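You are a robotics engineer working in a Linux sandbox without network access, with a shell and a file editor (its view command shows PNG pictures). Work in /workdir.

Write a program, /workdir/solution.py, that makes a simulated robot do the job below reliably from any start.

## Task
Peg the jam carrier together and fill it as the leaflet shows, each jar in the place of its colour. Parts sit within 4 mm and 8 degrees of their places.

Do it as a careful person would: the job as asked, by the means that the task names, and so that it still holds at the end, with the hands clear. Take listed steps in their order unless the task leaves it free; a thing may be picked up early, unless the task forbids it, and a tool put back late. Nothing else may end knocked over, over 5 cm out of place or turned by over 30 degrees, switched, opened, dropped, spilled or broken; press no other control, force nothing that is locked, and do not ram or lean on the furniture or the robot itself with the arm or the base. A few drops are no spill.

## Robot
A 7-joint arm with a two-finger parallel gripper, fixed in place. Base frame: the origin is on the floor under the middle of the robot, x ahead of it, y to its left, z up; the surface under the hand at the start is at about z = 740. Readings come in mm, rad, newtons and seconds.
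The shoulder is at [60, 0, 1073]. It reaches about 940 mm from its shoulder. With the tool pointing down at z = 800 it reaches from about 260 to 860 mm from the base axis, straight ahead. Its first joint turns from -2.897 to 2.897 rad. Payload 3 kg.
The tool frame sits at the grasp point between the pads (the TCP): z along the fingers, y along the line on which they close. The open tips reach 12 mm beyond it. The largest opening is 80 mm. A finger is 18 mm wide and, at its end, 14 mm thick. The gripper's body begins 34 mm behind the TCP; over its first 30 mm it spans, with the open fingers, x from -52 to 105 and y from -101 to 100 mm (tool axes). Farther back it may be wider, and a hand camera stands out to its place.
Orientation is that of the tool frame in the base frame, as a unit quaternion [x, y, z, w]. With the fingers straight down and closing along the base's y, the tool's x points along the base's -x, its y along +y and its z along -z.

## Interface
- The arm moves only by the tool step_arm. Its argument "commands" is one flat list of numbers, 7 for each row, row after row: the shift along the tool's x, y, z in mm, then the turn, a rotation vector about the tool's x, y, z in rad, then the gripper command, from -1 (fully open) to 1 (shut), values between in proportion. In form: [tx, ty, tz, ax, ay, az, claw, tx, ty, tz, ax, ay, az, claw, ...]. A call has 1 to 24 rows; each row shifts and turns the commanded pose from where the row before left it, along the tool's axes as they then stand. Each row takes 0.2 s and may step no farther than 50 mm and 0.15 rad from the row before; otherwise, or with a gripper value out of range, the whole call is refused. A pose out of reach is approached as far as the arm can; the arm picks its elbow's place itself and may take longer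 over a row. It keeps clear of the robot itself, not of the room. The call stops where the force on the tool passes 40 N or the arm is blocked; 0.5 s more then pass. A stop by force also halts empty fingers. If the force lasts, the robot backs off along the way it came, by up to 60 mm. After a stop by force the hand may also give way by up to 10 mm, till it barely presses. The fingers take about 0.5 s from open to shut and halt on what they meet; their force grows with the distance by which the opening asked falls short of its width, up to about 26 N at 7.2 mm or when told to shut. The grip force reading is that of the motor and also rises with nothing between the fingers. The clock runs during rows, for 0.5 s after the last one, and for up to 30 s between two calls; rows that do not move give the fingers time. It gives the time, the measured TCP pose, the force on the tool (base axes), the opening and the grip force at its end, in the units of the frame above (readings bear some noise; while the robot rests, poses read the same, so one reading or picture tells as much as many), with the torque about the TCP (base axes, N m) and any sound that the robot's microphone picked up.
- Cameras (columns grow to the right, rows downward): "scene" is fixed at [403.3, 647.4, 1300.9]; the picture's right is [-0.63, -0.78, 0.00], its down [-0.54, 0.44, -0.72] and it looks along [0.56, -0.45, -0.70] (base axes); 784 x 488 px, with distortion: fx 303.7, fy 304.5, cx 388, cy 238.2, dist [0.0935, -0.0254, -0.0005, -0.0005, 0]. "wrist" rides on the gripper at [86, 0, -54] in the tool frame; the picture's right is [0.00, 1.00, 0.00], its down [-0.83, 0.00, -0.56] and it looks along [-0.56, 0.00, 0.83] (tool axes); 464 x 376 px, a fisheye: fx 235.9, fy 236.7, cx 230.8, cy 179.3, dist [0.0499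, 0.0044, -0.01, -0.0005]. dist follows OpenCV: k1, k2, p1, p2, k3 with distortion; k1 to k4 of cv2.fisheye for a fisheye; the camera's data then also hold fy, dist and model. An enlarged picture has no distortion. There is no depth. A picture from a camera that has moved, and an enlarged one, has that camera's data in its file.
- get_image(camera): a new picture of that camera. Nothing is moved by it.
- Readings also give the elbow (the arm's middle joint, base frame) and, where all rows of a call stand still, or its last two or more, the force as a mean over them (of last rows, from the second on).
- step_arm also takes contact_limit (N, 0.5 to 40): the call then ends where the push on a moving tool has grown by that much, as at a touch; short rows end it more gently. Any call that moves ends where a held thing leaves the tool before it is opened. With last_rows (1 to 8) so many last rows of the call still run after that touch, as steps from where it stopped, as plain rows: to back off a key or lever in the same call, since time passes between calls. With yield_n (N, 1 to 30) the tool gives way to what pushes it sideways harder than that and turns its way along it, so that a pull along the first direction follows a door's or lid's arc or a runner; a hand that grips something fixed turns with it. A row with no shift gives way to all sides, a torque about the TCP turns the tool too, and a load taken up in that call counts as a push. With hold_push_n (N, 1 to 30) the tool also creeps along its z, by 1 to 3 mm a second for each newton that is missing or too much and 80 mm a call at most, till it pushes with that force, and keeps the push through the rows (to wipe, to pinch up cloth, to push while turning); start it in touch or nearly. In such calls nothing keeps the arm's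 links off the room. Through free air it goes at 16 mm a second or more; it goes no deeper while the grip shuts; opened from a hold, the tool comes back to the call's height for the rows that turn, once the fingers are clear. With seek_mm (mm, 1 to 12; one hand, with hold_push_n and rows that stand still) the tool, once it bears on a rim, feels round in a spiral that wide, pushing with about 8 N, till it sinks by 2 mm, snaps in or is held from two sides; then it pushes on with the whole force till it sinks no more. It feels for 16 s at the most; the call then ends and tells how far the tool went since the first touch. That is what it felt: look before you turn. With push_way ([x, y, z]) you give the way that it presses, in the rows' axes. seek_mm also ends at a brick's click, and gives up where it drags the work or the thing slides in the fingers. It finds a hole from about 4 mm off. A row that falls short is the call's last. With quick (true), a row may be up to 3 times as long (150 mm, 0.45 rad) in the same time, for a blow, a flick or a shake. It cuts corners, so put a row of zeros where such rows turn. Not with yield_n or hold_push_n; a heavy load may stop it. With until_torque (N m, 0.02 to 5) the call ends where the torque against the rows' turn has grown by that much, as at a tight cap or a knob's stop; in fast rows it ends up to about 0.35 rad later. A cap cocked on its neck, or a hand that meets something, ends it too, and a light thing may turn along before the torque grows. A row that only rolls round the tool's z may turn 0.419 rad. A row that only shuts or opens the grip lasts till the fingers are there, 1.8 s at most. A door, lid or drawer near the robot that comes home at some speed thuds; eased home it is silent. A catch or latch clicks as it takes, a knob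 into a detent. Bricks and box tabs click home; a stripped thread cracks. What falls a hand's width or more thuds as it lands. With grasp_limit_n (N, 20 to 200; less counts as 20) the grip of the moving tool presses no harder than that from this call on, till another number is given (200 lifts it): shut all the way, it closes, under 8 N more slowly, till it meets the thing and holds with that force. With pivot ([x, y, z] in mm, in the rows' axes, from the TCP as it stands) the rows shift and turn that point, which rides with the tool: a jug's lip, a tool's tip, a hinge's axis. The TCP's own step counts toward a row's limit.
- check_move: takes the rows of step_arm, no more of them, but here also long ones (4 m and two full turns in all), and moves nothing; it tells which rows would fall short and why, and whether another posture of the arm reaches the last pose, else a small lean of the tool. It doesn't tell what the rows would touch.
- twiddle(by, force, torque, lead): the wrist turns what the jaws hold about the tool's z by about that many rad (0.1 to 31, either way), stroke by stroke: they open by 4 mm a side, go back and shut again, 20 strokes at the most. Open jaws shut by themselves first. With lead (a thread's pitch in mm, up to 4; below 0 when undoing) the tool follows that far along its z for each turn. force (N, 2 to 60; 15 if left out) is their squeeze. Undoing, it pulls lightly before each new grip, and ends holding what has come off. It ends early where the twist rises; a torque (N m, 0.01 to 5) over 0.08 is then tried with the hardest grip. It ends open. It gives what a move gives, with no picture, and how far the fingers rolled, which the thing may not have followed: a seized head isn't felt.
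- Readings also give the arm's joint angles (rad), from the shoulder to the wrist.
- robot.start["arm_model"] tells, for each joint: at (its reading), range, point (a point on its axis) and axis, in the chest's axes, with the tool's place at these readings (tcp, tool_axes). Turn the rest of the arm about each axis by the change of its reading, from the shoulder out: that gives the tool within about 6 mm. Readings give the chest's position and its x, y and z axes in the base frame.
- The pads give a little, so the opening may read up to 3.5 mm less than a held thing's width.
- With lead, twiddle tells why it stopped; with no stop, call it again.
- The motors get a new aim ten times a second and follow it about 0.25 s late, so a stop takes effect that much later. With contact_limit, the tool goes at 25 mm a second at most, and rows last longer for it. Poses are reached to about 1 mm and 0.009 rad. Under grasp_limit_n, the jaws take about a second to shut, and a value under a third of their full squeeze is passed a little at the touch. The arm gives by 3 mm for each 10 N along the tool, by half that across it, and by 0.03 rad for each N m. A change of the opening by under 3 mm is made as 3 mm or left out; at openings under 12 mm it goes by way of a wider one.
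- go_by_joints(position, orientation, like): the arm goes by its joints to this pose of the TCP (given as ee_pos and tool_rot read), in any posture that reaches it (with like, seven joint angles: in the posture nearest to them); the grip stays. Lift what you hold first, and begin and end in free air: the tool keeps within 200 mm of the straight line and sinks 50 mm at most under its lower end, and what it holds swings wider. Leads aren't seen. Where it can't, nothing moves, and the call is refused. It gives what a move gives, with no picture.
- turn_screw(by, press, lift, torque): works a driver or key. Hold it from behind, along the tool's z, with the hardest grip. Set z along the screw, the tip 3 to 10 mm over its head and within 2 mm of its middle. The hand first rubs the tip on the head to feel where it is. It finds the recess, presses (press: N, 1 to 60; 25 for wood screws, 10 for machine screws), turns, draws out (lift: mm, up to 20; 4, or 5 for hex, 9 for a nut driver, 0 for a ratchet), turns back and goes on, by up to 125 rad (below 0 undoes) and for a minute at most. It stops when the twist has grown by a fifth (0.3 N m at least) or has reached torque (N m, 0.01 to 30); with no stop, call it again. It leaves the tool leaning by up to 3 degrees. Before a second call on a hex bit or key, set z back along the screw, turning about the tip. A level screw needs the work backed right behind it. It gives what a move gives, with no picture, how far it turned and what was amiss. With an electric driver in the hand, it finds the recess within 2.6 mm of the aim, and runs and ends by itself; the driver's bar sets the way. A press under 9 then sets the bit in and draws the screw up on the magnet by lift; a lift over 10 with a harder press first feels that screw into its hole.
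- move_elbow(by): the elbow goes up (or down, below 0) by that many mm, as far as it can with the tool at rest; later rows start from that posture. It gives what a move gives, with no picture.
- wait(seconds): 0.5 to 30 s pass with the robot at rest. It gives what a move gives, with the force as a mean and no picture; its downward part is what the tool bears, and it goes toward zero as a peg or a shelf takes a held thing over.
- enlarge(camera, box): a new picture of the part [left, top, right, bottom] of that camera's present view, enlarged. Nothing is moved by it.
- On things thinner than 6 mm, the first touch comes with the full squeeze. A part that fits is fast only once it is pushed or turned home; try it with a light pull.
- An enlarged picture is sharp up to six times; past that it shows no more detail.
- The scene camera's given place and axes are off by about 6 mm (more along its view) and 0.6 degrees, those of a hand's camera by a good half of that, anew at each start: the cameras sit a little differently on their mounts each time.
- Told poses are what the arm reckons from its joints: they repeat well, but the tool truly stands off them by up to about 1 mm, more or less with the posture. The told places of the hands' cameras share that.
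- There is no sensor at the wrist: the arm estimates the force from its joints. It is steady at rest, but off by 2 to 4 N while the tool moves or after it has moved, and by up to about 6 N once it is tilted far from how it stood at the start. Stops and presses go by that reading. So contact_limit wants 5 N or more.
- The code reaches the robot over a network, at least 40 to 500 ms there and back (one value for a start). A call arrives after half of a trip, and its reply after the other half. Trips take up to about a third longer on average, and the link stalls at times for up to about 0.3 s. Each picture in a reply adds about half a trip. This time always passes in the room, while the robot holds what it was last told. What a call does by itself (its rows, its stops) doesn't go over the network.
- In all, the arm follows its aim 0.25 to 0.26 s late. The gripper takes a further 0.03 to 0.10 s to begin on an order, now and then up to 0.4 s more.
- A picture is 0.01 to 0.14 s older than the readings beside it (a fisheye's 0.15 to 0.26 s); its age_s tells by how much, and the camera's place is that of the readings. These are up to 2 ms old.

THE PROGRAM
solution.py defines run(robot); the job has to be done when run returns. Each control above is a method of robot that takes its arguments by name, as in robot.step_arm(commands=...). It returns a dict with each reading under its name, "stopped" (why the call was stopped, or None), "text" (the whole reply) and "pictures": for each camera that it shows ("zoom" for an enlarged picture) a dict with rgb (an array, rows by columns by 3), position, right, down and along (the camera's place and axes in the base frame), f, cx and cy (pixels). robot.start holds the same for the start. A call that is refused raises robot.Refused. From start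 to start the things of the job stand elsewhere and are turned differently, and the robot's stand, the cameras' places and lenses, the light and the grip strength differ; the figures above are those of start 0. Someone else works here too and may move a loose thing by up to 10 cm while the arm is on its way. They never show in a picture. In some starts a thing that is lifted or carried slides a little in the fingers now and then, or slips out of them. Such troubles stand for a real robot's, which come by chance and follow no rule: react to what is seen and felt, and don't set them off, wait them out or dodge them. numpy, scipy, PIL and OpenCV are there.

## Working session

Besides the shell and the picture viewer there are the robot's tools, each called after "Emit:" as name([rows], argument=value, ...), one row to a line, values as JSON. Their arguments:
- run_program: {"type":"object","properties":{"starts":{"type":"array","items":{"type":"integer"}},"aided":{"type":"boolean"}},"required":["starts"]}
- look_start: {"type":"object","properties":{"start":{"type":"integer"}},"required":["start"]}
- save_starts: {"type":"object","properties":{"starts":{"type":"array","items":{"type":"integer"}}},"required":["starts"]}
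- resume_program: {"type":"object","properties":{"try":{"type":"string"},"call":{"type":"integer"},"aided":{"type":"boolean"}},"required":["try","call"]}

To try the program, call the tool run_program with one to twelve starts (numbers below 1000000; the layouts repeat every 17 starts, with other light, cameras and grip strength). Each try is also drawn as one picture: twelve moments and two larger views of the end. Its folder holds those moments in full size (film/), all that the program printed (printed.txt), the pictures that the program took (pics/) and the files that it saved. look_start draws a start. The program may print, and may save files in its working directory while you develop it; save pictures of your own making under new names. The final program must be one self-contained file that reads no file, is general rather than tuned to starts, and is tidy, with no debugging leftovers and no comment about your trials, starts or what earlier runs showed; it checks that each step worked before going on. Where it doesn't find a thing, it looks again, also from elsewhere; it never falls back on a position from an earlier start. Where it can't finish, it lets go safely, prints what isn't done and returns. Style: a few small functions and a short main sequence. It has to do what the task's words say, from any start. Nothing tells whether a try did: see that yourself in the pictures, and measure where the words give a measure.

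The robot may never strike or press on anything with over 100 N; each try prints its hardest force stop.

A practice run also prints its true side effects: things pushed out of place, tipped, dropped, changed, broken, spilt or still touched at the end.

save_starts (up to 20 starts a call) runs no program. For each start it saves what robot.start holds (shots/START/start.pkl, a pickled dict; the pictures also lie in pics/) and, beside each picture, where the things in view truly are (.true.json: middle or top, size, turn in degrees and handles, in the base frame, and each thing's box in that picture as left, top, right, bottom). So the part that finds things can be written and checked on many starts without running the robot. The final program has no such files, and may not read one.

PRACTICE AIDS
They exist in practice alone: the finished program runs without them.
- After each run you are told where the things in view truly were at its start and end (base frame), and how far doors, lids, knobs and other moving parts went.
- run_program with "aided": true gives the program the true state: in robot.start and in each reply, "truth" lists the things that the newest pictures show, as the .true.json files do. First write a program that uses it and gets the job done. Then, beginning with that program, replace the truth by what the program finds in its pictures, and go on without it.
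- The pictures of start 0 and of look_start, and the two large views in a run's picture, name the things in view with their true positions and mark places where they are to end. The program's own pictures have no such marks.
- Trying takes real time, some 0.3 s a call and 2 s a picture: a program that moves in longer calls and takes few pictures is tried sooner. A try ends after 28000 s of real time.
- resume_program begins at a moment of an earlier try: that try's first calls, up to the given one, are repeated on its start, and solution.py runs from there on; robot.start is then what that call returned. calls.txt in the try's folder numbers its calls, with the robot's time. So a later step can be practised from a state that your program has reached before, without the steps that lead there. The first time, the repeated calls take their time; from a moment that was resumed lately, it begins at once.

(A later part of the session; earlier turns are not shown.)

```bash
cd /workdir; rm -f runs/020_*/v*.pkl.bak; sed -n '/STEP 16/,/STEP 17/p' runs/021_start3/log.txt | sed 's/ \(end\|peg\|sho\|lon\)\[[^]]*\] y-\?[0-9]* t[0-9]*//g; s/; the commanded.*\[/ [/; s/the force on the tool changed by as much as was asked/touch/' | cut -c1-165 | awk '/TRUE/{printf " %s\n", substr($0,12); next}{printf "%s%s", (NR>1 && prev!~/TRUE/ ? "\n":""), $0} {prev=$0}' | grep -v '^$' | cut -c1-210 | head -64
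```

```text
== STEP 16 handle call 579 real 1047 clock 807
  look handle  [0.1 -0.5 -0.0 -0.0 -0.0 -0.1] 0.93 #126
PICK handle  grip 0 cost 1.0 at [375.7 380.5] call 583
  hover 0.88 [-0.4 0.6 0.0] #127 
  width 21.8
   hand [0.1 0.2 0.1 -0.0 0.1 -0.1] 0.83 car [0.2 0.9 0.4] 0.86 at [271.9 -3.3 44.1 -0.1 -0.3 -0.3] F [-1.6 0.6 0.1] #128  car [-2.3 -0.6 0.1] t0
   hand [-0.1 0.2 -0.2 -0.0 -0.0 -0.0] 0.92 car [-0.4 0.2 -0.5] 0.95 at [265.8 1.7 1.1 0.2 0.3 0.6] F [-0.8 2.0 -0.6] #129  car [-1.9 -0.8 0.5] t0
   hand [-0.1 -0.0 -0.2 0.0 0.0 0.1] 0.90 car [0.2 -0.7 0.4] 0.94 at [264.4 -1.2 0.2 -0.3 0.1 -0.2] F [-0.3 0.8 -0.6] #130  car [-2.1 -0.1 0.2] t0
   hand [-0.1 -0.1 -0.1 -0.0 0.1 0.0] 0.91 car [-0.8 0.6 0.0] 0.95 at [265.3 0.3 0.1 0.2 0.1 -0.3] F [-1.4 1.0 -0.2] #131  car [-1.4 -0.7 0.1] t0
   hand [0.1 -0.0 0.0 0.0 -0.1 0.1] 0.93 car [1.2 -0.2 -0.2] 0.87 at [246.1 0.4 -0.3 -0.2 -0.0 0.3] F [0.0 -0.4 -0.6] #132  car [-2.6 -0.5 0.3] t0
   hand [0.1 -0.0 0.0 0.0 -0.1 0.1] 0.49 car [-0.2 0.7 -0.1] 0.87 at [50.4 1.0 1.5 0.3 -0.1 -0.0] F [-0.7 0.1 0.8] #133  car [-2.4 -1.2 0.4] t0 han[53.2 1.7 139.0] y0 t1
   hand [0.1 -0.0 0.0 0.0 -0.1 0.1] 0.53 car [-0.3 -0.1 0.1] 0.87 at [49.6 0.6 1.4 -0.3 0.3 -0.1] F [-0.7 1.2 3.4] #134  car [-2.1 -1.1 0.4] t0 han[52.3 1.2 139.0] y0 t2
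   hand [0.1 -0.0 0.0 0.0 -0.1 0.1] 0.50 car [-0.2 -0.3 0.1] 0.87 at [49.0 -0.8 0.1 0.2 0.1 -0.1] F [-0.2 0.0 2.4] #135  car [-1.9 -0.8 0.3] t0 han[51.0 -0.7 140.0] y0 t2
   hand [0.1 -0.0 0.0 0.0 -0.1 0.1] 0.45 car [-0.3 -0.1 -0.0] 0.84 at [30.9 1.1 0.1 -0.1 -0.1 -0.1] F [1.9 -1.7 4.0] #136  car [-1.6 -0.7 0.3] t0 han[33.1 1.3 142.0] y0 t3
   hand [0.1 -0.0 0.0 0.0 -0.1 0.1] 0.39 car [-24.5 -0.0 -0.1] 0.85 at [27.3 0.6 -0.3 -0.1 -0.2 -0.3] F [4.3 -1.0 2.6] #137  car [-1.6 -1.0 0.4] t0 han[28.6 1.3 142.0] y0 t3
   hand [0.1 -0.0 0.0 0.0 -0.1 0.1] 0.30 car [-24.8 -0.1 0.0] 0.84 at [25.5 -0.1 -0.7 0.3 -0.4 0.1] F [7.1 -3.0 1.7] #138  car [-2.8 -0.8 0.3] t0 han[29.1 0.4 142.0] y0 t3
   hand [0.1 -0.0 0.0 0.0 -0.1 0.1] 0.35 car [-28.0 -1.3 0.3] 0.86 at [26.5 0.1 0.6 -0.0 0.4 -0.2] F [4.5 -1.7 2.6] #139  car [-1.6 0.1 0.0] t0 han[28.2 -0.2 143.0] y0 t3
  BACK 1
   hand [0.1 -0.0 0.0 0.0 -0.1 0.1] 0.37 car [-21.5 0.3 0.3] 0.85 at [25.3 0.5 1.4 -0.1 0.6 -0.9] F [6.1 -2.6 0.8] #140  car [-2.5 -0.4 -0.3] t0 han[28.2 -0.4 142.0] y0 t3
   hand [0.1 -0.0 0.0 0.0 -0.1 0.1] 0.35 car [-25.3 -0.0 0.7] 0.86 at [25.4 0.4 1.6 0.1 0.7 -0.7] F [7.2 -2.5 1.7] #141  car [-2.3 0.5 -0.0] t0 han[28.2 -0.7 143.0] y-1 t3
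   hand [0.1 -0.0 0.0 0.0 -0.1 0.1] 0.38 car [-22.8 -0.5 0.7] 0.82 at [24.5 0.0 1.9 0.3 0.9 -0.6] F [8.9 -4.5 3.5] #142  car [-2.3 -0.0 0.3] t0 han[27.7 -0.2 143.0] y0 t3
  BACK 1
   hand [0.1 -0.0 0.0 0.0 -0.1 0.1] 0.30 car [-22.1 0.3 0.3] 0.87 at [25.6 0.1 -1.3 0.0 -1.0 -0.6] F [4.6 -2.0 -0.6] #143  car [-2.5 0.1 0.0] t0 han[28.6 0.1 141.0] y0 t2
   hand [0.1 -0.0 0.0 0.0 -0.1 0.1] 0.33 car [-26.6 0.4 0.3] 0.84 at [25.9 -0.1 -0.1 0.4 -0.5 -0.6] F [6.7 -1.5 0.6] #144  car [-2.3 -0.5 -0.2] t0 han[28.6 -0.0 141.0] y0 t2
   hand [0.1 -0.0 0.0 0.0 -0.1 0.1] 0.31 car [-25.9 0.8 0.0] 0.83 at [25.9 -0.8 -0.8 -0.0 -0.9 -0.1] F [6.1 -1.0 0.2] #145  car [-2.2 -0.0 -0.3] t0 han[29.1 -0.9 141.0] y0 t2
  BACK 1
   hand [0.1 -0.0 0.0 0.0 -0.1 0.1] 0.36 car [-22.0 -0.2 0.2] 0.86 at [25.3 1.8 3.3 0.3 1.4 -0.6] F [6.3 -0.8 3.3] #146  car [-2.2 -0.1 -0.5] t0 han[28.2 0.8 142.0] y0 t3
   hand [0.1 -0.0 0.0 0.0 -0.1 0.1] 0.44 car [-22.9 0.4 -0.1] 0.86 at [24.1 0.9 4.1 -0.1 2.0 -0.2] F [7.1 -3.1 7.2] #147  car [-2.1 -1.0 0.6] t0 han[27.8 1.7 143.0] y0 t3
   hand [0.1 -0.0 0.0 0.0 -0.1 0.1] 0.42 car [-24.2 0.7 -0.3] 0.87 at [23.9 -0.3 2.7 0.2 1.5 0.3] F [7.5 -3.2 9.4] #148  car [-2.1 -1.7 0.9] t0 han[26.9 1.5 143.0] y0 t4
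  BACK 1
   hand [0.1 -0.0 0.0 0.0 -0.1 0.1] 0.23 car [-24.6 -0.6 1.3] 0.86 at [26.7 0.9 -1.6 -0.1 -1.7 -1.5] F [4.3 -1.0 1.1] #149  car [-2.1 -0.4 -0.4] t0 han[29.1 0.7 139.0] y-1 t1
   hand [0.1 -0.0 0.0 0.0 -0.1 0.1] 0.33 car [-25.5 -0.1 0.9] 0.86 at [26.5 0.3 -3.2 -0.0 -2.0 -1.0] F [4.0 -1.7 -0.8] #150  car [-1.6 -0.3 -0.3] t0 han[28.8 1.2 139.0] y-1 t1
   hand [0.1 -0.0 0.0 0.0 -0.1 0.1] 0.35 car [-25.7 -0.1 0.6] 0.86 at [26.5 -0.7 -2.5 -0.2 -1.6 -0.6] F [6.0 -1.6 -0.6] #151  car [-1.9 -0.2 0.1] t0 han[29.2 -0.0 139.0] y0 t1
  BACK 1
  stop: stopped in row 7: touch [1.6 -1.4 3.1] call 681
   hand [0.1 -0.0 0.0 0.0 -0.1 0.1] 0.35 car [-23.6 0.5 -0.2] 0.88 at [27.8 1.9 4.5 0.2 2.4 -0.3] F [2.1 -0.6 4.7] #152  car [-1.2 -0.3 0.2] t0 han[31.0 0.8 143.0] y0 t4
  BACK 1
   hand [0.1 -0.0 0.0 0.0 -0.1 0.1] 0.40 car [-22.8 1.3 -0.1] 0.87 at [25.6 -0.8 -4.8 -0.0 -2.7 0.2] F [5.5 -1.7 0.3] #153  car [-1.2 -1.2 0.4] t0 han[28.2 -0.3 141.0] y0 t2
   hand [0.1 -0.0 0.0 0.0 -0.1 0.1] 0.39 car [-26.1 0.2 0.0] 0.85 at [26.4 -0.8 -3.9 -0.2 -2.5 0.1] F [4.0 0.0 -1.9] #154  car [-1.5 -0.3 0.3] t0 han[28.6 -1.2 141.0] y0 t2
   hand [0.1 -0.0 0.0 0.0 -0.1 0.1] 0.39 car [-25.7 0.3 0.1] 0.88 at [26.2 -0.2 -3.9 -0.2 -2.5 0.0] F [3.3 -1.3 -2.5] #155  car [-1.8 -0.5 0.2] t0 han[29.5 -0.9 141.0] y0 t2
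  BACK None
   hand [5.1 -0.1 -0.2 0.1 -1.1 0.4] 0.85 car [1.0 0.6 0.2] 0.86 at [273.3 -1.3 42.6 0.1 0.9 -0.3] F [-0.8 0.0 0.7] #156  car [-2.7 -1.1 -0.0] t0
   hand [5.1 -0.1 -0.2 0.1 -1.1 0.4] 0.37 car [-0.2 -1.9 0.9] 0.85 at [264.9 -3.0 1.2 0.3 0.3 -0.6] F [-1.0 0.3 -0.5] #157  car [-2.6 0.8 -0.9] t0
   hand [5.1 -0.1 -0.2 0.1 -1.1 0.4] 0.53 car [1.0 -1.3 0.6] 0.86 at [264.6 -0.6 0.2 -0.2 0.1 -0.8] F [-0.6 0.8 -1.7] #158  car [-3.5 2.2 -1.5] t0
   hand [5.1 -0.1 -0.2 0.1 -1.1 0.4] 0.52 car [0.8 0.2 -0.1] 0.87 at [264.0 -0.4 -0.6 0.3 -0.2 0.1] F [-0.3 0.6 0.4] #159  car [-4.3 2.0 -1.4] t0
   hand [5.1 -0.1 -0.2 0.1 -1.1 0.4] 0.53 car [-6.1 0.9 0.4] 0.84 at [255.6 -1.5 -0.1 -0.1 -0.3 -0.6] F [5.5 -0.8 0.5] #160  car [-4.5 0.9 -1.8] t0
   hand [4.9 0.1 -0.4 0.0 -1.0 0.2] 0.55 car [-7.9 1.3 -0.2] 0.88 at [254.2 -0.2 -0.2 -0.2 0.2 0.2] F [6.0 -0.2 0.9] #161  car [-5.5 0.6 -0.6] t0
   hand [4.9 0.1 -0.4 0.0 -1.0 0.2] 0.47 car [-10.4 -0.3 0.9] 0.87 at [256.5 -3.9 0.1 0.3 -0.1 -0.9] F [5.6 -1.2 -0.3] #162  car [-2.7 1.3 -1.5] t0
  BACK 1
   hand [4.9 0.1 -0.4 0.0 -1.0 0.2] 0.51 car [-7.4 -0.4 1.3] 0.89 at [256.3 -4.4 1.5 0.3 0.8 -1.8] F [2.8 -0.7 -1.0] #163  car [-2.9 2.3 -1.8] t0
   hand [4.9 0.1 -0.4 0.0 -1.0 0.2] 0.48 car [-11.1 0.5 -0.2] 0.90 at [256.5 0.0 1.3 -0.1 0.9 0.3] F [4.2 -1.0 -0.6] #164  car [-3.5 2.1 -1.6] t0
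   hand [4.9 0.1 -0.4 0.0 -1.0 0.2] 0.48 car [-6.6 1.8 -0.2] 0.89 at [253.9 -0.6 1.2 0.0 0.6 0.0] F [6.3 -1.7 1.5] #165  car [-5.4 0.6 -0.4] t0
  BACK 1
   hand [4.9 0.1 -0.4 0.0 -1.0 0.2] 0.48 car [-7.2 -0.7 0.8] 0.87 at [255.2 -2.4 -1.9 -0.3 -1.2 -1.1] F [3.9 -0.9 0.3] #166  car [-4.8 2.3 -1.2] t0
   hand [4.9 0.1 -0.4 0.0 -1.0 0.2] 0.42 car [-8.7 1.2 0.1] 0.86 at [256.5 -1.4 -0.1 0.1 -0.7 -0.0] F [4.9 -2.1 1.4] #167  car [-2.4 1.2 -0.3] t0
   hand [4.9 0.1 -0.4 0.0 -1.0 0.2] 0.41 car [-9.4 0.5 0.2] 0.85 at [255.0 -1.0 -0.1 0.2 -0.5 -0.1] F [4.8 -1.4 -0.6] #168  car [-3.8 1.5 -0.5] t0
  BACK 1
   hand [4.9 0.1 -0.4 0.0 -1.0 0.2] 0.47 car [-6.5 0.0 1.0] 0.86 at [255.3 -3.6 2.3 0.3 1.7 -1.2] F [3.9 -1.0 -0.6] #169  car [-3.6 1.7 -1.5] t0
   hand [4.9 0.1 -0.4 0.0 -1.0 0.2] 0.39 car [-8.8 -0.2 0.5] 0.86 at [254.8 -2.2 2.4 -0.2 1.5 -0.7] F [4.5 0.1 1.1] #170  car [-4.3 2.2 -1.0] t0
   hand [4.9 0.1 -0.4 0.0 -1.0 0.2] 0.40 car [-9.4 -0.4 0.2] 0.84 at [255.3 -1.1 1.7 0.1 1.8 0.1] F [4.0 0.3 0.7] #171  car [-4.4 3.0 -1.2] t0
  BACK 1
   hand [4.9 0.1 -0.4 0.0 -1.0 0.2] 0.49 car [-5.8 1.9 -0.7] 0.85 at [254.1 1.3 -2.1 0.0 -1.9 0.7] F [3.6 0.0 0.1] #172  car [-4.6 0.3 -0.5] t0
   hand [4.9 0.1 -0.4 0.0 -1.0 0.2] 0.39 car [-9.1 0.4 0.3] 0.87 at [255.1 -1.3 -2.3 0.2 -1.5 -0.5] F [4.4 -0.3 0.1] #173  car [-3.1 0.8 -0.8] t0
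   hand [4.9 0.1 -0.4 0.0 -1.0 0.2] 0.37 car [-8.5 0.3 0.1] 0.87 at [255.5 -0.4 -1.2 -0.3 -1.4 -0.3] F [4.7 -2.3 1.6] #174  car [-2.8 0.2 0.1] t0
```

```bash
cd /workdir; ls dev; wc -l dev/p*.py; ls runs | tail -20
```

```text
base.py
build.sh
clean.py
core.py
data.py
dbg.py
dumps.py
e1.py
e2.py
e3.py
e4.py
e5.py
ed.py
f1.pkl
f1.py
f2.py
hooks.py
m.py
old
p1_geom.py
p2_view.py
p3_arm.py
p4_cell.py
p5_find.py
p6_plan.py
p7_look.py
p8_main.py
shapefit.py
surv0.pkl
surv1.pkl
surv10.pkl
surv11.pkl
surv12.pkl
surv13.pkl
surv14.pkl
surv15.pkl
surv16.pkl
surv2.pkl
surv3.pkl
surv4.pkl
surv5.pkl
surv6.pkl
surv7.pkl
surv8.pkl
surv9.pkl
t1.py
t10.py
t11.py
t12.py
t13.py
t14.py
t15.py
t16.py
t17.py
t18.py
t19.py
t2.py
t20.py
t21.py
t3.py
t4.py
t5.py
t6.py
t7.py
t8.py
t9.py
util.py
x.py
  327 dev/p1_geom.py
  206 dev/p2_view.py
  150 dev/p3_arm.py
  111 dev/p4_cell.py
   76 dev/p5_find.py
  108 dev/p6_plan.py
  239 dev/p7_look.py
  261 dev/p8_main.py
 1478 total
016_start7
016_start9
017_start0
017_start15
017_start16
017_start3
017_start6
017_start7
018_start0
019_start0
020_start0
020_start2
020_start3
020_start7
021_start0
021_start12
021_start15
021_start2
021_start3
021_start7
```

```bash
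cd /workdir/dev; cat p1_geom.py p3_arm.py p4_cell.py
```

```text
"""Pegs the jam carrier together and fills it, in the order of the leaflet.

Parts are found and measured by fitting their edges in pictures of the wrist camera.
Lengths are in mm, angles in rad; a pose is a 4 x 4 matrix in the base frame.
"""
from collections import namedtuple
from contextlib import suppress
from itertools import product
from types import SimpleNamespace

import cv2
import numpy as np
from scipy.ndimage import gaussian_filter1d
from scipy.spatial import ConvexHull, KDTree
from scipy.spatial.transform import Rotation

TABLE = 740.0
X, Y, Z = np.eye(3)
rad = np.radians
inv = np.linalg.inv
norm = np.linalg.norm


# ---------------------------------------------------------------- poses

def pose(place=(0, 0, 0), axes=np.eye(3)):
    matrix = np.eye(4)
    matrix[:3, :3], matrix[:3, 3] = axes, place
    return matrix


def shift(x=0.0, y=0.0, z=0.0):
    return pose((x, y, z))


def turn(vector):
    return pose(axes=Rotation.from_rotvec(vector).as_matrix())


DOWN = pose(axes=np.diag([-1.0, 1.0, -1.0]))
QUARTER = turn(Z * np.pi / 2)


def on_table(x, y, yaw=0.0):
    return shift(x, y, TABLE) @ turn(Z * yaw)


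def spins(count):
    return [turn(Z * 2 * np.pi * k / count) for k in range(count)]


def apply(matrix, points):
    return np.asarray(points, float) @ matrix[:3, :3].T + matrix[:3, 3]


def unit(vectors):
    return vectors / (norm(vectors, axis=-1, keepdims=True) + 1e-12)


def rotvec(matrix):
    return Rotation.from_matrix(matrix[:3, :3]).as_rotvec()


def wrap(angle):
    return (angle + np.pi) % (2 * np.pi) - np.pi


def bearing(vector):
    return np.arctan2(vector[1], vector[0])


def heading(angle):
    return np.array([np.cos(angle), np.sin(angle), 0.0])


def blend(a, b, share):
    """The pose that lies that share of the way from a to b."""
    axes = (a @ turn(rotvec(inv(a) @ b) * share))[:3, :3]
    return pose(a[:3, 3] + (b - a)[:3, 3] * share, axes)


# ---------------------------------------------------------------- shapes

def loft(axis, start, first, end, second):
    """A convex piece between two rectangles (low, high, low, high) that lie across an axis."""
    return np.array([np.insert([rect[i], rect[j]], axis, level)
                     for level, rect in ((start, np.float64(first)), (end, np.float64(second)))
                     for i, j in ((0, 2), (1, 2), (1, 3), (0, 3))])


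def box(x0, x1, y0, y1, z0, z1):
    return loft(2, z0, (x0, x1, y0, y1), z1, (x0, x1, y0, y1))


def mirrored(pieces, axis):
    return pieces + [piece * (1 - 2 * np.eye(3)[axis]) for piece in pieces]


def tongue(start, y, half, z):
    """A chamfered tenon with a peg hole, as on the trough and at the ends of the handle."""
    low, high, top = y - half, y + half, z + 12
    return [box(start, 114.5, low, high, z, top), box(130.5, 142.5, low, high, z, top),
            box(114.5, 130.5, low, y - 4.5, z, top), box(114.5, 130.5, y + 4.5, high, z, top),
            loft(0, 142.5, (low, high, z, top), 146, (low + 2, high - 2, z + 1.8, top - 1.8))]


class Shape:
    """A union of convex pieces, with points along its edges and over its faces."""
    EDGES = ((0, 1), (1, 2), (2, 3), (3, 0), (4, 5), (5, 6), (6, 7), (7, 4),
             (0, 4), (1, 5), (2, 6), (3, 7))
    FACES = np.array([(0, 1, 2, 3), (4, 5, 6, 7), (0, 1, 5, 4), (1, 2, 6, 5), (2, 3, 7, 6), (3, 0, 4, 7)])

    def __init__(self, pieces, step=3.0, mesh=5.0, samples=None):
        self.pieces = np.array(pieces)
        self.corners = self.pieces.reshape(-1, 3)
        self.bounds = np.array([self.corners.min(0), self.corners.max(0)])
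        self.middle = self.bounds.mean(0)
        self.radius = norm(self.corners - self.middle, axis=1).max()
        faces = self.pieces[:, self.FACES]
        normals = unit(np.cross(faces[:, :, 2] - faces[:, :, 0], faces[:, :, 3] - faces[:, :, 1]))
        outward = faces.mean(2) - self.pieces.mean(1)[:, None]
        self.normals = normals * np.sign((normals * outward).sum(-1))[..., None]
        self.offsets = (self.normals * faces.mean(2)).sum(-1)
        self.points, self.tangents, self.skin = samples or (*self.edge_points(step), self.face_points(mesh))

    def edge_points(self, step):
        points, tangents = [], []
        for piece, (i, j) in product(self.pieces, self.EDGES):
            length = norm(piece[j] - piece[i])
            count = int(min(length, 20 + length / 3) / step + 0.4)
            points += [piece[i] + (piece[j] - piece[i]) * (k + 0.5) / count for k in range(count)]
            tangents += [unit(piece[j] - piece[i])] * count
        points, tangents = np.array(points), np.array(tangents)
        across = unit(np.cross(tangents, (0.31, 0.57, 0.76)))
        angles = (np.arange(24)[:, None, None] + 0.37) * np.pi / 12
        ring = points + 0.2 * (across * np.cos(angles) + np.cross(tangents, across) * np.sin(angles))
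        solid = (self.depth(ring) < 0).sum(0)
        real = (solid != 12) & (solid < 23)
        return points[real], tangents[real]

    def face_points(self, mesh):
        points = []
        for a, b, c, d in self.pieces[:, self.FACES].reshape(-1, 4, 3):
            u = np.linspace(0, 1, int(norm(b - a) / mesh) + 2)[:, None, None]
            v = np.linspace(0, 1, int(norm(d - a) / mesh) + 2)[None, :, None]
            points += list(((a + (b - a) * u) * (1 - v) + (d + (c - d) * u) * v).reshape(-1, 3))
        points = np.array(points)[self.depth(np.array(points)) > -1]
        return points[np.unique(np.round(points / (0.6 * mesh)), axis=0, return_index=True)[1]]

    def heights(self, points):
        flat = points @ self.normals.reshape(-1, 3).T
        return flat.reshape(points.shape[:-1] + self.offsets.shape) - self.offsets

    def depth(self, points):
        """How far, at least, points lie outside the shape; below zero inside."""
        return self.heights(points).max(-1).min(-1)

    def hides(self, points, eye):
        """Whether the shape lies between each point and the eye."""
        near = self.heights(points) + 0.05
        slope = self.heights(eye) + 0.05 - near
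        cut = -near / np.where(abs(slope) < 1e-9, 1e-9, slope)
        enter = np.where(slope <= -1e-9, cut, 0).max(-1)
        leave = np.where(slope > -1e-9, cut, 1).min(-1)
        return (np.maximum(enter, 0) < np.minimum(leave, 1)).any(-1)


def joined(members):
    """One shape made of several (shape, pose) pairs."""
    pieces, *samples = map(np.concatenate, zip(*[
        (apply(place, shape.pieces), apply(place, shape.points), shape.tangents @ place[:3, :3].T,
         apply(place, shape.skin)) for shape, place in members]))
    return Shape(pieces, samples=samples)


def trough_shape():
    quarter = tongue(102, 45, 13, 12) + [box(38.6, 102, 67, 71, 24, 60)]
    side = mirrored(quarter, 0) + [box(-102, 102, 71, 77, 0, 60), box(-31.4, 31.4, 67, 71, 24, 60)]
    return Shape(mirrored(side, 1) + [box(-102, 102, -71, 71, 12, 24)])


def board_shape():
    strips = [(-77, 77, 0, 11.4), (-31.4, 31.4, 11.4, 24.6), (58.6, 77, 11.4, 24.6), (-77, -58.6, 11.4, 24.6),
              (-77, 77, 24.6, 60), (-21, 21, 100, 131.4), (11.6, 21, 131.4, 144.6),
              (-21, -11.6, 131.4, 144.6), (-21, 21, 144.6, 162)]
    return Shape([box(-6, 6, *strip) for strip in strips] + [loft(2, 60, (-6, 6, -40, 40), 100, (-6, 6, -21, 21))])


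def jar_shape():
    """Eight-sided glass and lid; the edges to look for are the lid's two rims and the foot."""
    shape = Shape([apply(turn(Z * k * np.pi / 4), box(-r, r, -0.414 * r, 0.414 * r, low, high))
                   for r, low, high in ((25, 0, 52), (22.9, 52, 65.8)) for k in range(4)])
    rim = np.array([heading(angle) for angle in np.arange(96) * np.pi / 48])
    shape.points = np.concatenate([rim * r + z * Z for r, z in ((25, 66), (25.1, 53.5), (27.2, 3.5))])
    shape.tangents = np.tile(np.cross(Z, rim), (3, 1))
    return shape


TROUGH = trough_shape()
BOARD = board_shape()
JAR = jar_shape()
HANDLE = Shape(mirrored(tongue(0, 0, 11, 0), 0), 2.0)
SHORT = Shape(mirrored([box(-3, 3, 3.5, 70.4, 18, 36)], 1) + [box(-3, 3, -70.4, 70.4, 0, 18)], 2.0)
LONG = Shape(mirrored([box(-3, 3, 38.5, 101, 0, 18)], 1)
             + [box(-3, 3, -31.5, 31.5, 0, 18), box(-3, 3, -101, 101, 18, 36)], 2.0)
PEG = Shape([box(-7, 7, -7, 7, 22.4, 52.1), box(-7.2, 7.2, -3.9, 3.9, 6, 22.4),
             loft(2, 0, (-4.8, 4.8, -2.1, 2.1), 6, (-7.2, 7.2, -3.9, 3.9))], 1.5, 4.0)
RACK = Shape([box(-104, 104, -110, 110, 0, 16)], 3.0, 10.0)
BLOCK = Shape([box(-62, 62, -44, 44, 0, 26)], 3.0, 8.0)
LEAFLET = Shape([loft(2, 0, (-210, 210, 0, 192), 266, (-210, 210, 152, 155))], 4.0, 14.0)
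PALM = Shape([box(-21, 21, -101, 101, -105, -34)], 20.0, 20.0)
HAND = Shape([*PALM.pieces, box(-32, 32, -32, 32, -110, -84),
              box(-52, -20, -18, 18, -85, -43), box(73, 112, -16, 16, -86, -46),
              loft(0, 30, (-7, 7, -106, -90), 85, (-7, 7, -84, -68)),
              box(-46, 46, -46, 90, -135, -105), box(-56, 56, -56, 56, -290, -135)], 20.0, 20.0)
FINGER = Shape([box(-9, 9, 0, 14, -10, 11), loft(2, -10, (-10, 10, 3, 16), -22, (-10.5, 10.5, 12, 27)),
                box(-10.5, 10.5, 12, 27, -34, -22)], 3.0, 20.0)


def hand_parts(tool, opening):
    """The shapes and poses of the gripper's body and fingers."""
    return [(HAND, tool)] + [(FINGER, tool @ turn(Z * side) @ shift(y=opening / 2)) for side in (0, np.pi)]


# ---------------------------------------------------------------- parts and the leaflet's steps

def pinch(x, z, lean=0, flip=0):
    """A grip that closes along y, the hand leaning toward +x; unflipped, its camera is toward -x."""
    return shift(x, 0, z) @ turn(Y * rad(lean)) @ DOWN @ turn(Z * np.pi * flip)


def edge_pinch(half, z, lean, flip=0):
    """A leaning pinch whose fingers end just short of the far face of a part so thick."""
    return pinch(9 * np.cos(rad(lean)) + 11 * np.sin(rad(lean)) - half + 1.3, z, lean, flip)


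def tipped(shape, axis):
    """How a shape lies on the table after a quarter turn about one of its level axes."""
    over = turn(axis * np.pi / 2)
    corners = apply(over, shape.corners)
    return shift(*-apply(over, shape.middle)[:2], -corners[:, 2].min()) @ over


def around(size, first=X, second=Y):
    return [shift(*size * way) for way in (first, -first, second, -second)]


Grip = namedtuple("Grip", "pose width cost")
GAPE = 13.0


class Kind:
    """What a sort of thing looks like and how it is handled.

    Turns leave it looking the same; rests are its ways to lie on the table;
    the route is the poses, relative to its seat, through which it goes in;
    probes are the small offsets with which it feels for an opening that it has missed.
    """

    def __init__(self, name, shape, turns=2, tips=(), grips=(), route=(), probes=()):
        self.name, self.shape, self.grips = name, shape, grips
        self.route, self.probes = [*route, pose()], probes
        self.turns, self.rests = spins(turns), [pose()] + [tipped(shape, axis) for axis in tips]


FLIPS = (0, 1)
TROUGHS = Kind(
    "trough", TROUGH, turns=1,
    grips=[Grip(shift(y=y) @ pinch(0, 40, 0, flip), 10, 0) for y, flip in product((-72, 72), FLIPS)])
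BOARDS = Kind(
    "end board", BOARD, tips=[Y],
    grips=[Grip(pinch(0, 151), 42, 0), Grip(edge_pinch(6, 148, 45, 1), 42, 4), Grip(edge_pinch(6, 148, 68), 42, 5)],
    route=[shift(48, 0, 176), shift(48, 0, 0.4), shift(30, 0, 0.4)], probes=around(2, Y, Z)[:3])
PEGS = Kind(
    "peg", PEG, tips=[X, Y],
    grips=[Grip(spin @ edge_pinch(7.3, 44, lean, flip), 14.6, lean / 40 + 0.4 * (1 - flip))
           for spin, (lean, flip) in product(spins(4)[:2], [*product((0, 20, 30, 41), FLIPS), (55, 0), (68, 0)])]
    + [Grip(spin @ pinch(0, 42, lean), 20, 3) for spin, lean in product(spins(8)[1:4:2], (20, 35, 50))],
    route=[shift(14, 0, 90), shift(1.5, 0, 25), shift(z=13)], probes=around(2.2))
SHORTS = Kind(
    "short divider", SHORT, grips=[Grip(QUARTER @ pinch(53, 29, 0, flip), 6, flip / 2) for flip in FLIPS],
    route=[shift(z=150), shift(z=39), shift(z=24)], probes=around(1))
LONGS = Kind(
    "long divider", LONG, grips=[Grip(QUARTER @ pinch(22, 29), 6, 0)],
    route=[shift(z=150) @ turn(Z * 0.5), shift(z=41) @ turn(Z * 0.4), shift(z=39), shift(z=20), shift(z=8)],
    probes=around(1))
JARS = Kind(
    "jar", JAR, turns=24,
    grips=[Grip(pinch(0, 57, lean), 54, abs(lean) / 15) for lean in (0, 15, -15, 30, -30, 45, -45)],
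    route=[shift(z=150), shift(z=40)], probes=around(3.5))
HANDLES = Kind(
    "handle", HANDLE,
    grips=[Grip(pinch(130, 14.4, 16, 1), 22, 0), Grip(pinch(130, 14.9, 23, 1), 22, 1)]
    + [Grip(pinch(x, 13.5 + min(lean, 30) / 11, lean, flip), 22, lean / 30) for x in (70, 0)
       for lean, flip in ((0, 0), (0, 1), (15, 0), (30, 0), (45, 0))],
    route=[shift(272, 0, 45), shift(265), shift(246), shift(49), shift(30)],
    probes=[shift(70, 0, 6) @ turn(Y * 0.014 * k) @ shift(-70, 0, -6) for k in (1, -1, 2, -2, 3, -3)])
RACKS, BLOCKS, LEAFLETS = Kind("rack", RACK), Kind("peg block", BLOCK), Kind("leaflet", LEAFLET)
LOOSE = (PEGS, JARS, HANDLES)
RACKED = [(kind, shift(x, 0, 5)) for kind, x in
          ((BOARDS, -83.5), (BOARDS, -41.5), (SHORTS, 2), (SHORTS, 42), (LONGS, 82))]
FULL_RACK = joined([(RACK, pose())] + [(kind.shape, slot) for kind, slot in RACKED])

# Each step is a kind of part, its colour, and the ways in which it may sit in the trough's frame.
ENDS = spins(2)
STEPS = ([(BOARDS, "", [end @ shift(108)]) for end in ENDS]
         + [(PEGS, "", [end @ shift(122.5, y, 2.6)]) for end in ENDS for y in (-45, 45)]
         + [(SHORTS, "", [shift(x, 0, 24) @ end for end in ENDS]) for x in (-35, 35)]
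         + [(LONGS, "", [shift(z=24) @ QUARTER @ end for end in ENDS])]
         + [(JARS, colour, [shift(x, y, 24) @ spin for spin in JARS.turns])
            for colour, x in (("red", -70), ("purple", 70), ("orange", 0)) for y in (35, -35)]
         + [(HANDLES, "", [end @ shift(z=132) for end in ENDS])]
         + [(PEGS, "", [end @ shift(122.5, 0, 122.3)]) for end in ENDS])
FINISHED = joined([(TROUGH, pose())] + [(kind.shape, seats[0]) for kind, _, seats in STEPS])
FOOTING = Shape([box(-164, 164, -79, 79, 0, 60)], 50.0, 50.0)
ELBOW_ROOM = Shape([*FOOTING.pieces, box(-220, 220, -64, 64, 30, 90), box(-265, 265, -64, 64, 46, 90),
                    box(-180, 180, -148, 148, 64, 200)], 50.0, 10.0)


class Thing:
    def __init__(self, kind, place, shape=None):
        self.kind, self.pose, self.shape = kind, place, shape or kind.shape
        self.colour, self.lost = "", False

    @property
    def middle(self):
        return apply(self.pose, self.shape.middle)


# ---------------------------------------------------------------- the arm

FOREARM = 64.0
SWING = 2.25  # the first joint stays this side of the camera post


class Trouble(Exception):
    """A step did not go as planned."""


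def tool_pose(reading):
    return pose(reading["ee_pos"], Rotation.from_quat(reading["tool_rot"]).as_matrix())


class Kinematics:
    """The arm's joint model, to tell beforehand which poses it reaches well."""

    def __init__(self, start):
        model = start["arm_model"]
        chest = pose(start["chest position"], np.transpose(start["chest axes"]))
        self.at, self.limits = np.array(model["at"]), np.array(model["range"]).T
        self.limits[:, 0] = np.clip(self.limits[:, 0], -SWING, SWING)
        self.points, self.axes = apply(chest, model["point"]), unit(np.array(model["axis"]) @ chest[:3, :3].T)
        self.tool, self.shoulder = tool_pose(start), self.points[0]

    def forward(self, joints):
        """Tool poses for rows of joint angles, with each joint's point and axis."""
        motion, points, axes = np.tile(np.eye(4), (len(joints), 1, 1)), [], []
        for point, axis, angles in zip(self.points, self.axes, (joints - self.at).T):
            points.append(motion[:, :3, :3] @ point + motion[:, :3, 3])
            axes.append(motion[:, :3, :3] @ axis)
            hinge = np.tile(np.eye(4), (len(joints), 1, 1))
            hinge[:, :3, :3] = Rotation.from_rotvec(angles[:, None] * axis).as_matrix()
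            hinge[:, :3, 3] = point - hinge[:, :3, :3] @ point
            motion = motion @ hinge
        return motion @ self.tool, np.stack(points, 1), np.stack(axes, 1)

    def solve(self, tools, like=None):
        """Elbow-up joint angles for tool poses, and the strain of each: 0 is easy, inf is out of reach."""
        tools = np.array(tools)
        joints = np.tile([0, 0.2, 0, 2.0, 0, 1.0, 0] if like is None else like, (len(tools), 1))
        if like is None:
            joints[:, 0] = bearing((tools[:, :3, 3] - 200 * tools[:, :3, 2] - self.shoulder).T)
            twist = np.arctan2(-tools[:, 1, 0] - tools[:, 0, 1], tools[:, 1, 1] - tools[:, 0, 0])
            middle = self.limits[:, 6].mean()
            joints[:, 6] = middle + wrap(joints[:, 0] - twist - middle)
        for _ in range(25):
            reached, points, axes = self.forward(joints)
            error = np.hstack([(tools - reached)[:, :3, 3] / 300, Rotation.from_matrix(
                tools[:, :3, :3] @ reached[:, :3, :3].transpose(0, 2, 1)).as_rotvec()])
            columns = np.concatenate([np.cross(axes, reached[:, None, :3, 3] - points) / 300, axes], -1)
            stiffness = np.diag([1, 1, 30, 1, 1, 1, 1]) * 0.002
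            pull = columns @ error[..., None] - (0.004 * joints * np.eye(7)[2])[..., None]
            step = np.linalg.solve(columns @ columns.transpose(0, 2, 1) + stiffness, pull)[..., 0]
            joints = np.clip(joints + np.clip(step, -0.4, 0.4), *self.limits)
        room = np.minimum(joints - self.limits[0], self.limits[1] - joints)
        room[:, 3] = np.minimum(room[:, 3] + 0.06, joints[:, 3] - 0.5)
        strain = (np.clip(1 - room / 0.45, 0, 1) ** 2).sum(1) + 0.1 * joints[:, 4] ** 2
        return joints, np.where((norm(error, axis=1) < 0.006) & (room.min(1) > 0.08), strain, np.inf)

    def forearm(self, joints):
        """Centres of balls, FOREARM in radius, that hold the wrist and the forearm."""
        _, points, axes = self.forward(joints)
        wrist, across, back = points[:, 5], axes[:, 5], unit(points[:, 3] - points[:, 5])
        return np.stack([wrist + side * across + along * back
                         for side, along in product((-60, 0, 60), (0, 80, 170, 260))], 1)


class Arm:
    """Moves the tool along straight lines, keeps track of its aim and takes wrist pictures."""

    def __init__(self, robot):
        self.robot, self.reading = robot, robot.start
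        self.kinematics = Kinematics(robot.start)
        self.aim, self.opening = self.tool, 80.0
        self.lens = robot.start["pictures"]["wrist"]
        self.camera = inv(self.tool) @ told_pose(self.lens)
        self.mount = SimpleNamespace(pose=pose())

    @property
    def tool(self):
        return tool_pose(self.reading)

    @property
    def width(self):
        return self.reading["grip_width"]

    @property
    def joints(self):
        return np.array(self.reading["joint angles"])

    def follow(self, poses, pace=30.0, swing=0.12, **options):
        """Runs through poses, at most so many mm and rad a row; returns why it stopped, or None."""
        rows, here, claw = [], self.aim, 1 - self.opening / 40
        for goal in poses:
            count = int(max(norm((goal - here)[:3, 3]) / pace, norm(rotvec(inv(here) @ goal)) / swing)) + 1
            for way in [blend(here, goal, (k + 1) / count) for k in range(count)]:
                step, here = inv(here) @ way, way
                rows.append((way, [*step[:3, 3], *rotvec(step), claw]))
        for first in range(0, len(rows), 24):
            batch = rows[first:first + 24]
            self.reading = self.robot.step_arm(commands=[float(n) for _, row in batch for n in row], **options)
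            self.aim = batch[-1][0]
            if self.reading["stopped"] or norm((self.aim - self.tool)[:3, 3]) > 12:
                self.aim = self.tool
                return self.reading["stopped"] or "it fell short"
        return None

    def go(self, *poses, **options):
        stopped = self.follow(poses, **options)
        if stopped:
            raise Trouble(f"the arm stopped: {stopped}")

    def swing(self, goal, joints):
        """Goes by the joints to a pose in free air, in stages if it is far round."""
        stages = np.linspace(self.joints, joints, int(abs(joints - self.joints)[:6].max() / 0.9) + 2)[1:]
        for tool, like in zip([*self.kinematics.forward(stages)[0][:-1], goal], stages):
            quaternion = Rotation.from_matrix(tool[:3, :3]).as_quat()
            try:
                self.reading = self.robot.go_by_joints(
                    position=tool[:3, 3].tolist(), orientation=quaternion.tolist(), like=like.tolist())
            except self.robot.Refused:
                self.go(*self.kinematics.forward(np.linspace(self.joints, like, 10))[0][1:-1], tool)
            self.aim = self.tool if self.reading["stopped"] else tool
            if self.reading["stopped"]:
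                raise Trouble(f"the arm stopped: {self.reading['stopped']}")

    def jaws(self, opening, **options):
        self.opening = float(np.clip(opening, 0, 80))
        self.follow([self.aim], **options)
        return self.width

    def rest(self):
        self.reading = self.robot.wait(seconds=0.5)
        return np.array(self.reading["wrist_force"])

    def picture(self, points=None, margin=10):
        """An enlarged wrist picture that holds the points, as far as the lens allows, or the widest one."""
        self.rest()
        local = np.array([X, Y, -X, -Y]) if points is None else apply(inv(self.tool @ self.camera), points)
        angle = np.arctan2(norm(local[:, :2], axis=1), local[:, 2])[:, None]
        pixels = unit(local[:, :2]) * angle * (1 + self.lens["dist"][0] * angle ** 2) * self.lens["f"]
        low, high = np.clip([pixels.min(0) - margin, pixels.max(0) + margin], -170, 170)
        half = max(*(high - low) / 2, 36)
        middle = np.clip((low + high) / 2, half - 170, 170 - half) + (self.lens["cx"], self.lens["cy"])
        frame = [int(n) for n in (*middle - half, *middle + half)]
        picture = self.robot.enlarge(camera="wrist", box=frame)["pictures"]["zoom"]
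        return View(picture, self.tool, self.width, self.mount)


# ---------------------------------------------------------------- moving among the things

def gaps(shape, places, things, far=30.0):
    """For each pose of the shape and each thing: the distance between them, up to far."""
    result, backs = np.full((len(places), len(things)), far), inv(places)
    middles, low, high = places[:, :3, :3] @ shape.middle + places[:, :3, 3], *shape.bounds
    for j, thing in enumerate(things):
        points = apply(thing.pose, thing.shape.skin)
        apart = np.maximum(points.min(0) - middles, middles - points.max(0)).max(1)
        for i in np.flatnonzero(apart < shape.radius + far):
            local = apply(backs[i], points)
            near = local[((local > low - far) & (local < high + far)).all(1)]
            if len(near):
                result[i, j] = min(far, shape.depth(near).min())
        inside = thing.shape.depth(apply(inv(thing.pose), middles)) < 0
        result[inside, j] = -far
    return result


def above_table(shape, places):
    return (places[:, 2, :3] @ shape.corners.T).min(1) + places[:, 2, 3] - TABLE


class Cell:
    """The arm together with what is known of the things on the table."""

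    def __init__(self, robot):
        self.arm = Arm(robot)
        self.things, self.seated, self.trail = [], [], []
        self.facing, self.sweeps = None, 0
        self.carrier = self.site = self.outline = None
        self.held = self.pinch = self.grip = self.origin = None

    def all(self, kind):
        return [thing for thing in self.things if thing.kind is kind]

    def holds(self):
        return abs(self.arm.width - self.pinch.width) < 4

    def others(self, *leave_out):
        return [thing for thing in self.things if thing not in leave_out and not thing.lost]

    def blockers(self, *leave_out):
        if self.held:
            self.held.pose = self.arm.tool @ inv(self.grip)
        return [(thing.shape, thing.pose) for thing in self.others(*leave_out)]

    def on_known_table(self, shape, places, beyond=0.0):
        """Whether the shape, at each pose, lies within the outline of all that stood on the table."""
        corners = np.array([apply(place, shape.corners)[:, :2] for place in places])
        return (corners @ self.outline[:, :2].T + self.outline[:, 2] < beyond).all((1, 2))

    def room(self, tools, joints, opening, things, far=30.0):
        """For each tool pose: how far the arm stays from each thing and, last, from the table."""
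        parts = [(shape, tools @ place) for shape, place in hand_parts(pose(), opening)]
        result = np.min([np.column_stack([gaps(*part, things, far), above_table(*part)]) for part in parts], 0)
        balls = self.arm.kinematics.forearm(joints)
        for j, thing in enumerate(things):
            if balls[..., 2].min() < apply(thing.pose, thing.shape.corners)[:, 2].max() + FOREARM + far:
                reach = KDTree(apply(thing.pose, thing.shape.skin)).query(balls, distance_upper_bound=100)[0]
                result[:, j] = np.minimum(result[:, j], reach.min(1) - FOREARM)
        result[:, -1] = np.minimum(result[:, -1], balls[..., 2].min(1) - FOREARM - TABLE - 10)
        return result

    def is_clear(self, joints, margin):
        """Whether the arm and its load pass through rows of joint angles, well over the table."""
        tools, things = self.arm.kinematics.forward(joints)[0], self.others(self.held)
        if self.held:
            places = tools @ inv(self.grip)
            if min(above_table(self.held.shape, places).min() - 55,
                   gaps(self.held.shape, places, things).min(initial=30)) < margin:
                return False
        room = self.room(tools, joints, self.arm.width, things)
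        return min(room.min(), room[:, -1].min() - 55) > margin

    def travel(self, goal):
        """Goes up, across at the lowest clear height and down to a pose in free air."""
        arm, solve = self.arm, self.arm.kinematics.solve
        levels = min(arm.aim[2, 3], goal[2, 3]) + np.arange(0, 400, 20)
        starts, ends = ([shift(z=max(0, level - tool[2, 3])) @ tool for level in levels] for tool in (arm.aim, goal))
        (firsts, _), (lasts, strain) = solve(starts, arm.joints), solve(ends, solve([goal])[0][0])
        for start, end, first, last in zip(*(np.array(a)[strain < np.inf] for a in (starts, ends, firsts, lasts))):
            sweep = abs(last - first) @ (700, 600, 400, 450, 250, 300, 200)
            if self.is_clear(np.linspace(first, last, int(sweep / 30) + 2), min(22, 4 + sweep / 10)):
                if start[2, 3] > arm.aim[2, 3]:
                    arm.go(start)
                arm.swing(end, last)
                if end[2, 3] > goal[2, 3]:
                    arm.go(goal)
                return
        raise Trouble("there is no clear way")

    def look_at(self, point, distance, headings=np.arange(12) * np.pi / 6, slants=(34, 20, 48), subject=None):
        """Brings the camera to face a point from a clear pose that is easy to reach."""
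        arm = self.arm
        cameras = np.array([shift(*point) @ turn(Z * way) @ turn(Y * -rad(slant)) @ DOWN @ QUARTER
                            @ shift(z=-distance) for way, slant in product(headings, slants)])
        tools = cameras @ inv(arm.camera)
        joints, costs = arm.kinematics.solve(tools)
        costs += 0.4 * (np.arange(len(tools)) % len(slants)) + 0.15 * norm(joints - arm.joints, axis=1)
        costs[self.room(tools, joints, arm.width, self.others(self.held)).min(1) < 22] = np.inf
        if subject:
            points = apply(subject.pose, subject.shape.corners)
            for thing, k in product(self.others(self.held, subject), np.flatnonzero(costs < np.inf)):
                back = inv(thing.pose)
                costs[k] += 4 * thing.shape.hides(apply(back, points), apply(back, cameras[k, :3, 3])).mean()
        if costs.min() == np.inf:
            raise Trouble("there is no place to look from")
        self.travel(tools[costs.argmin()])
```

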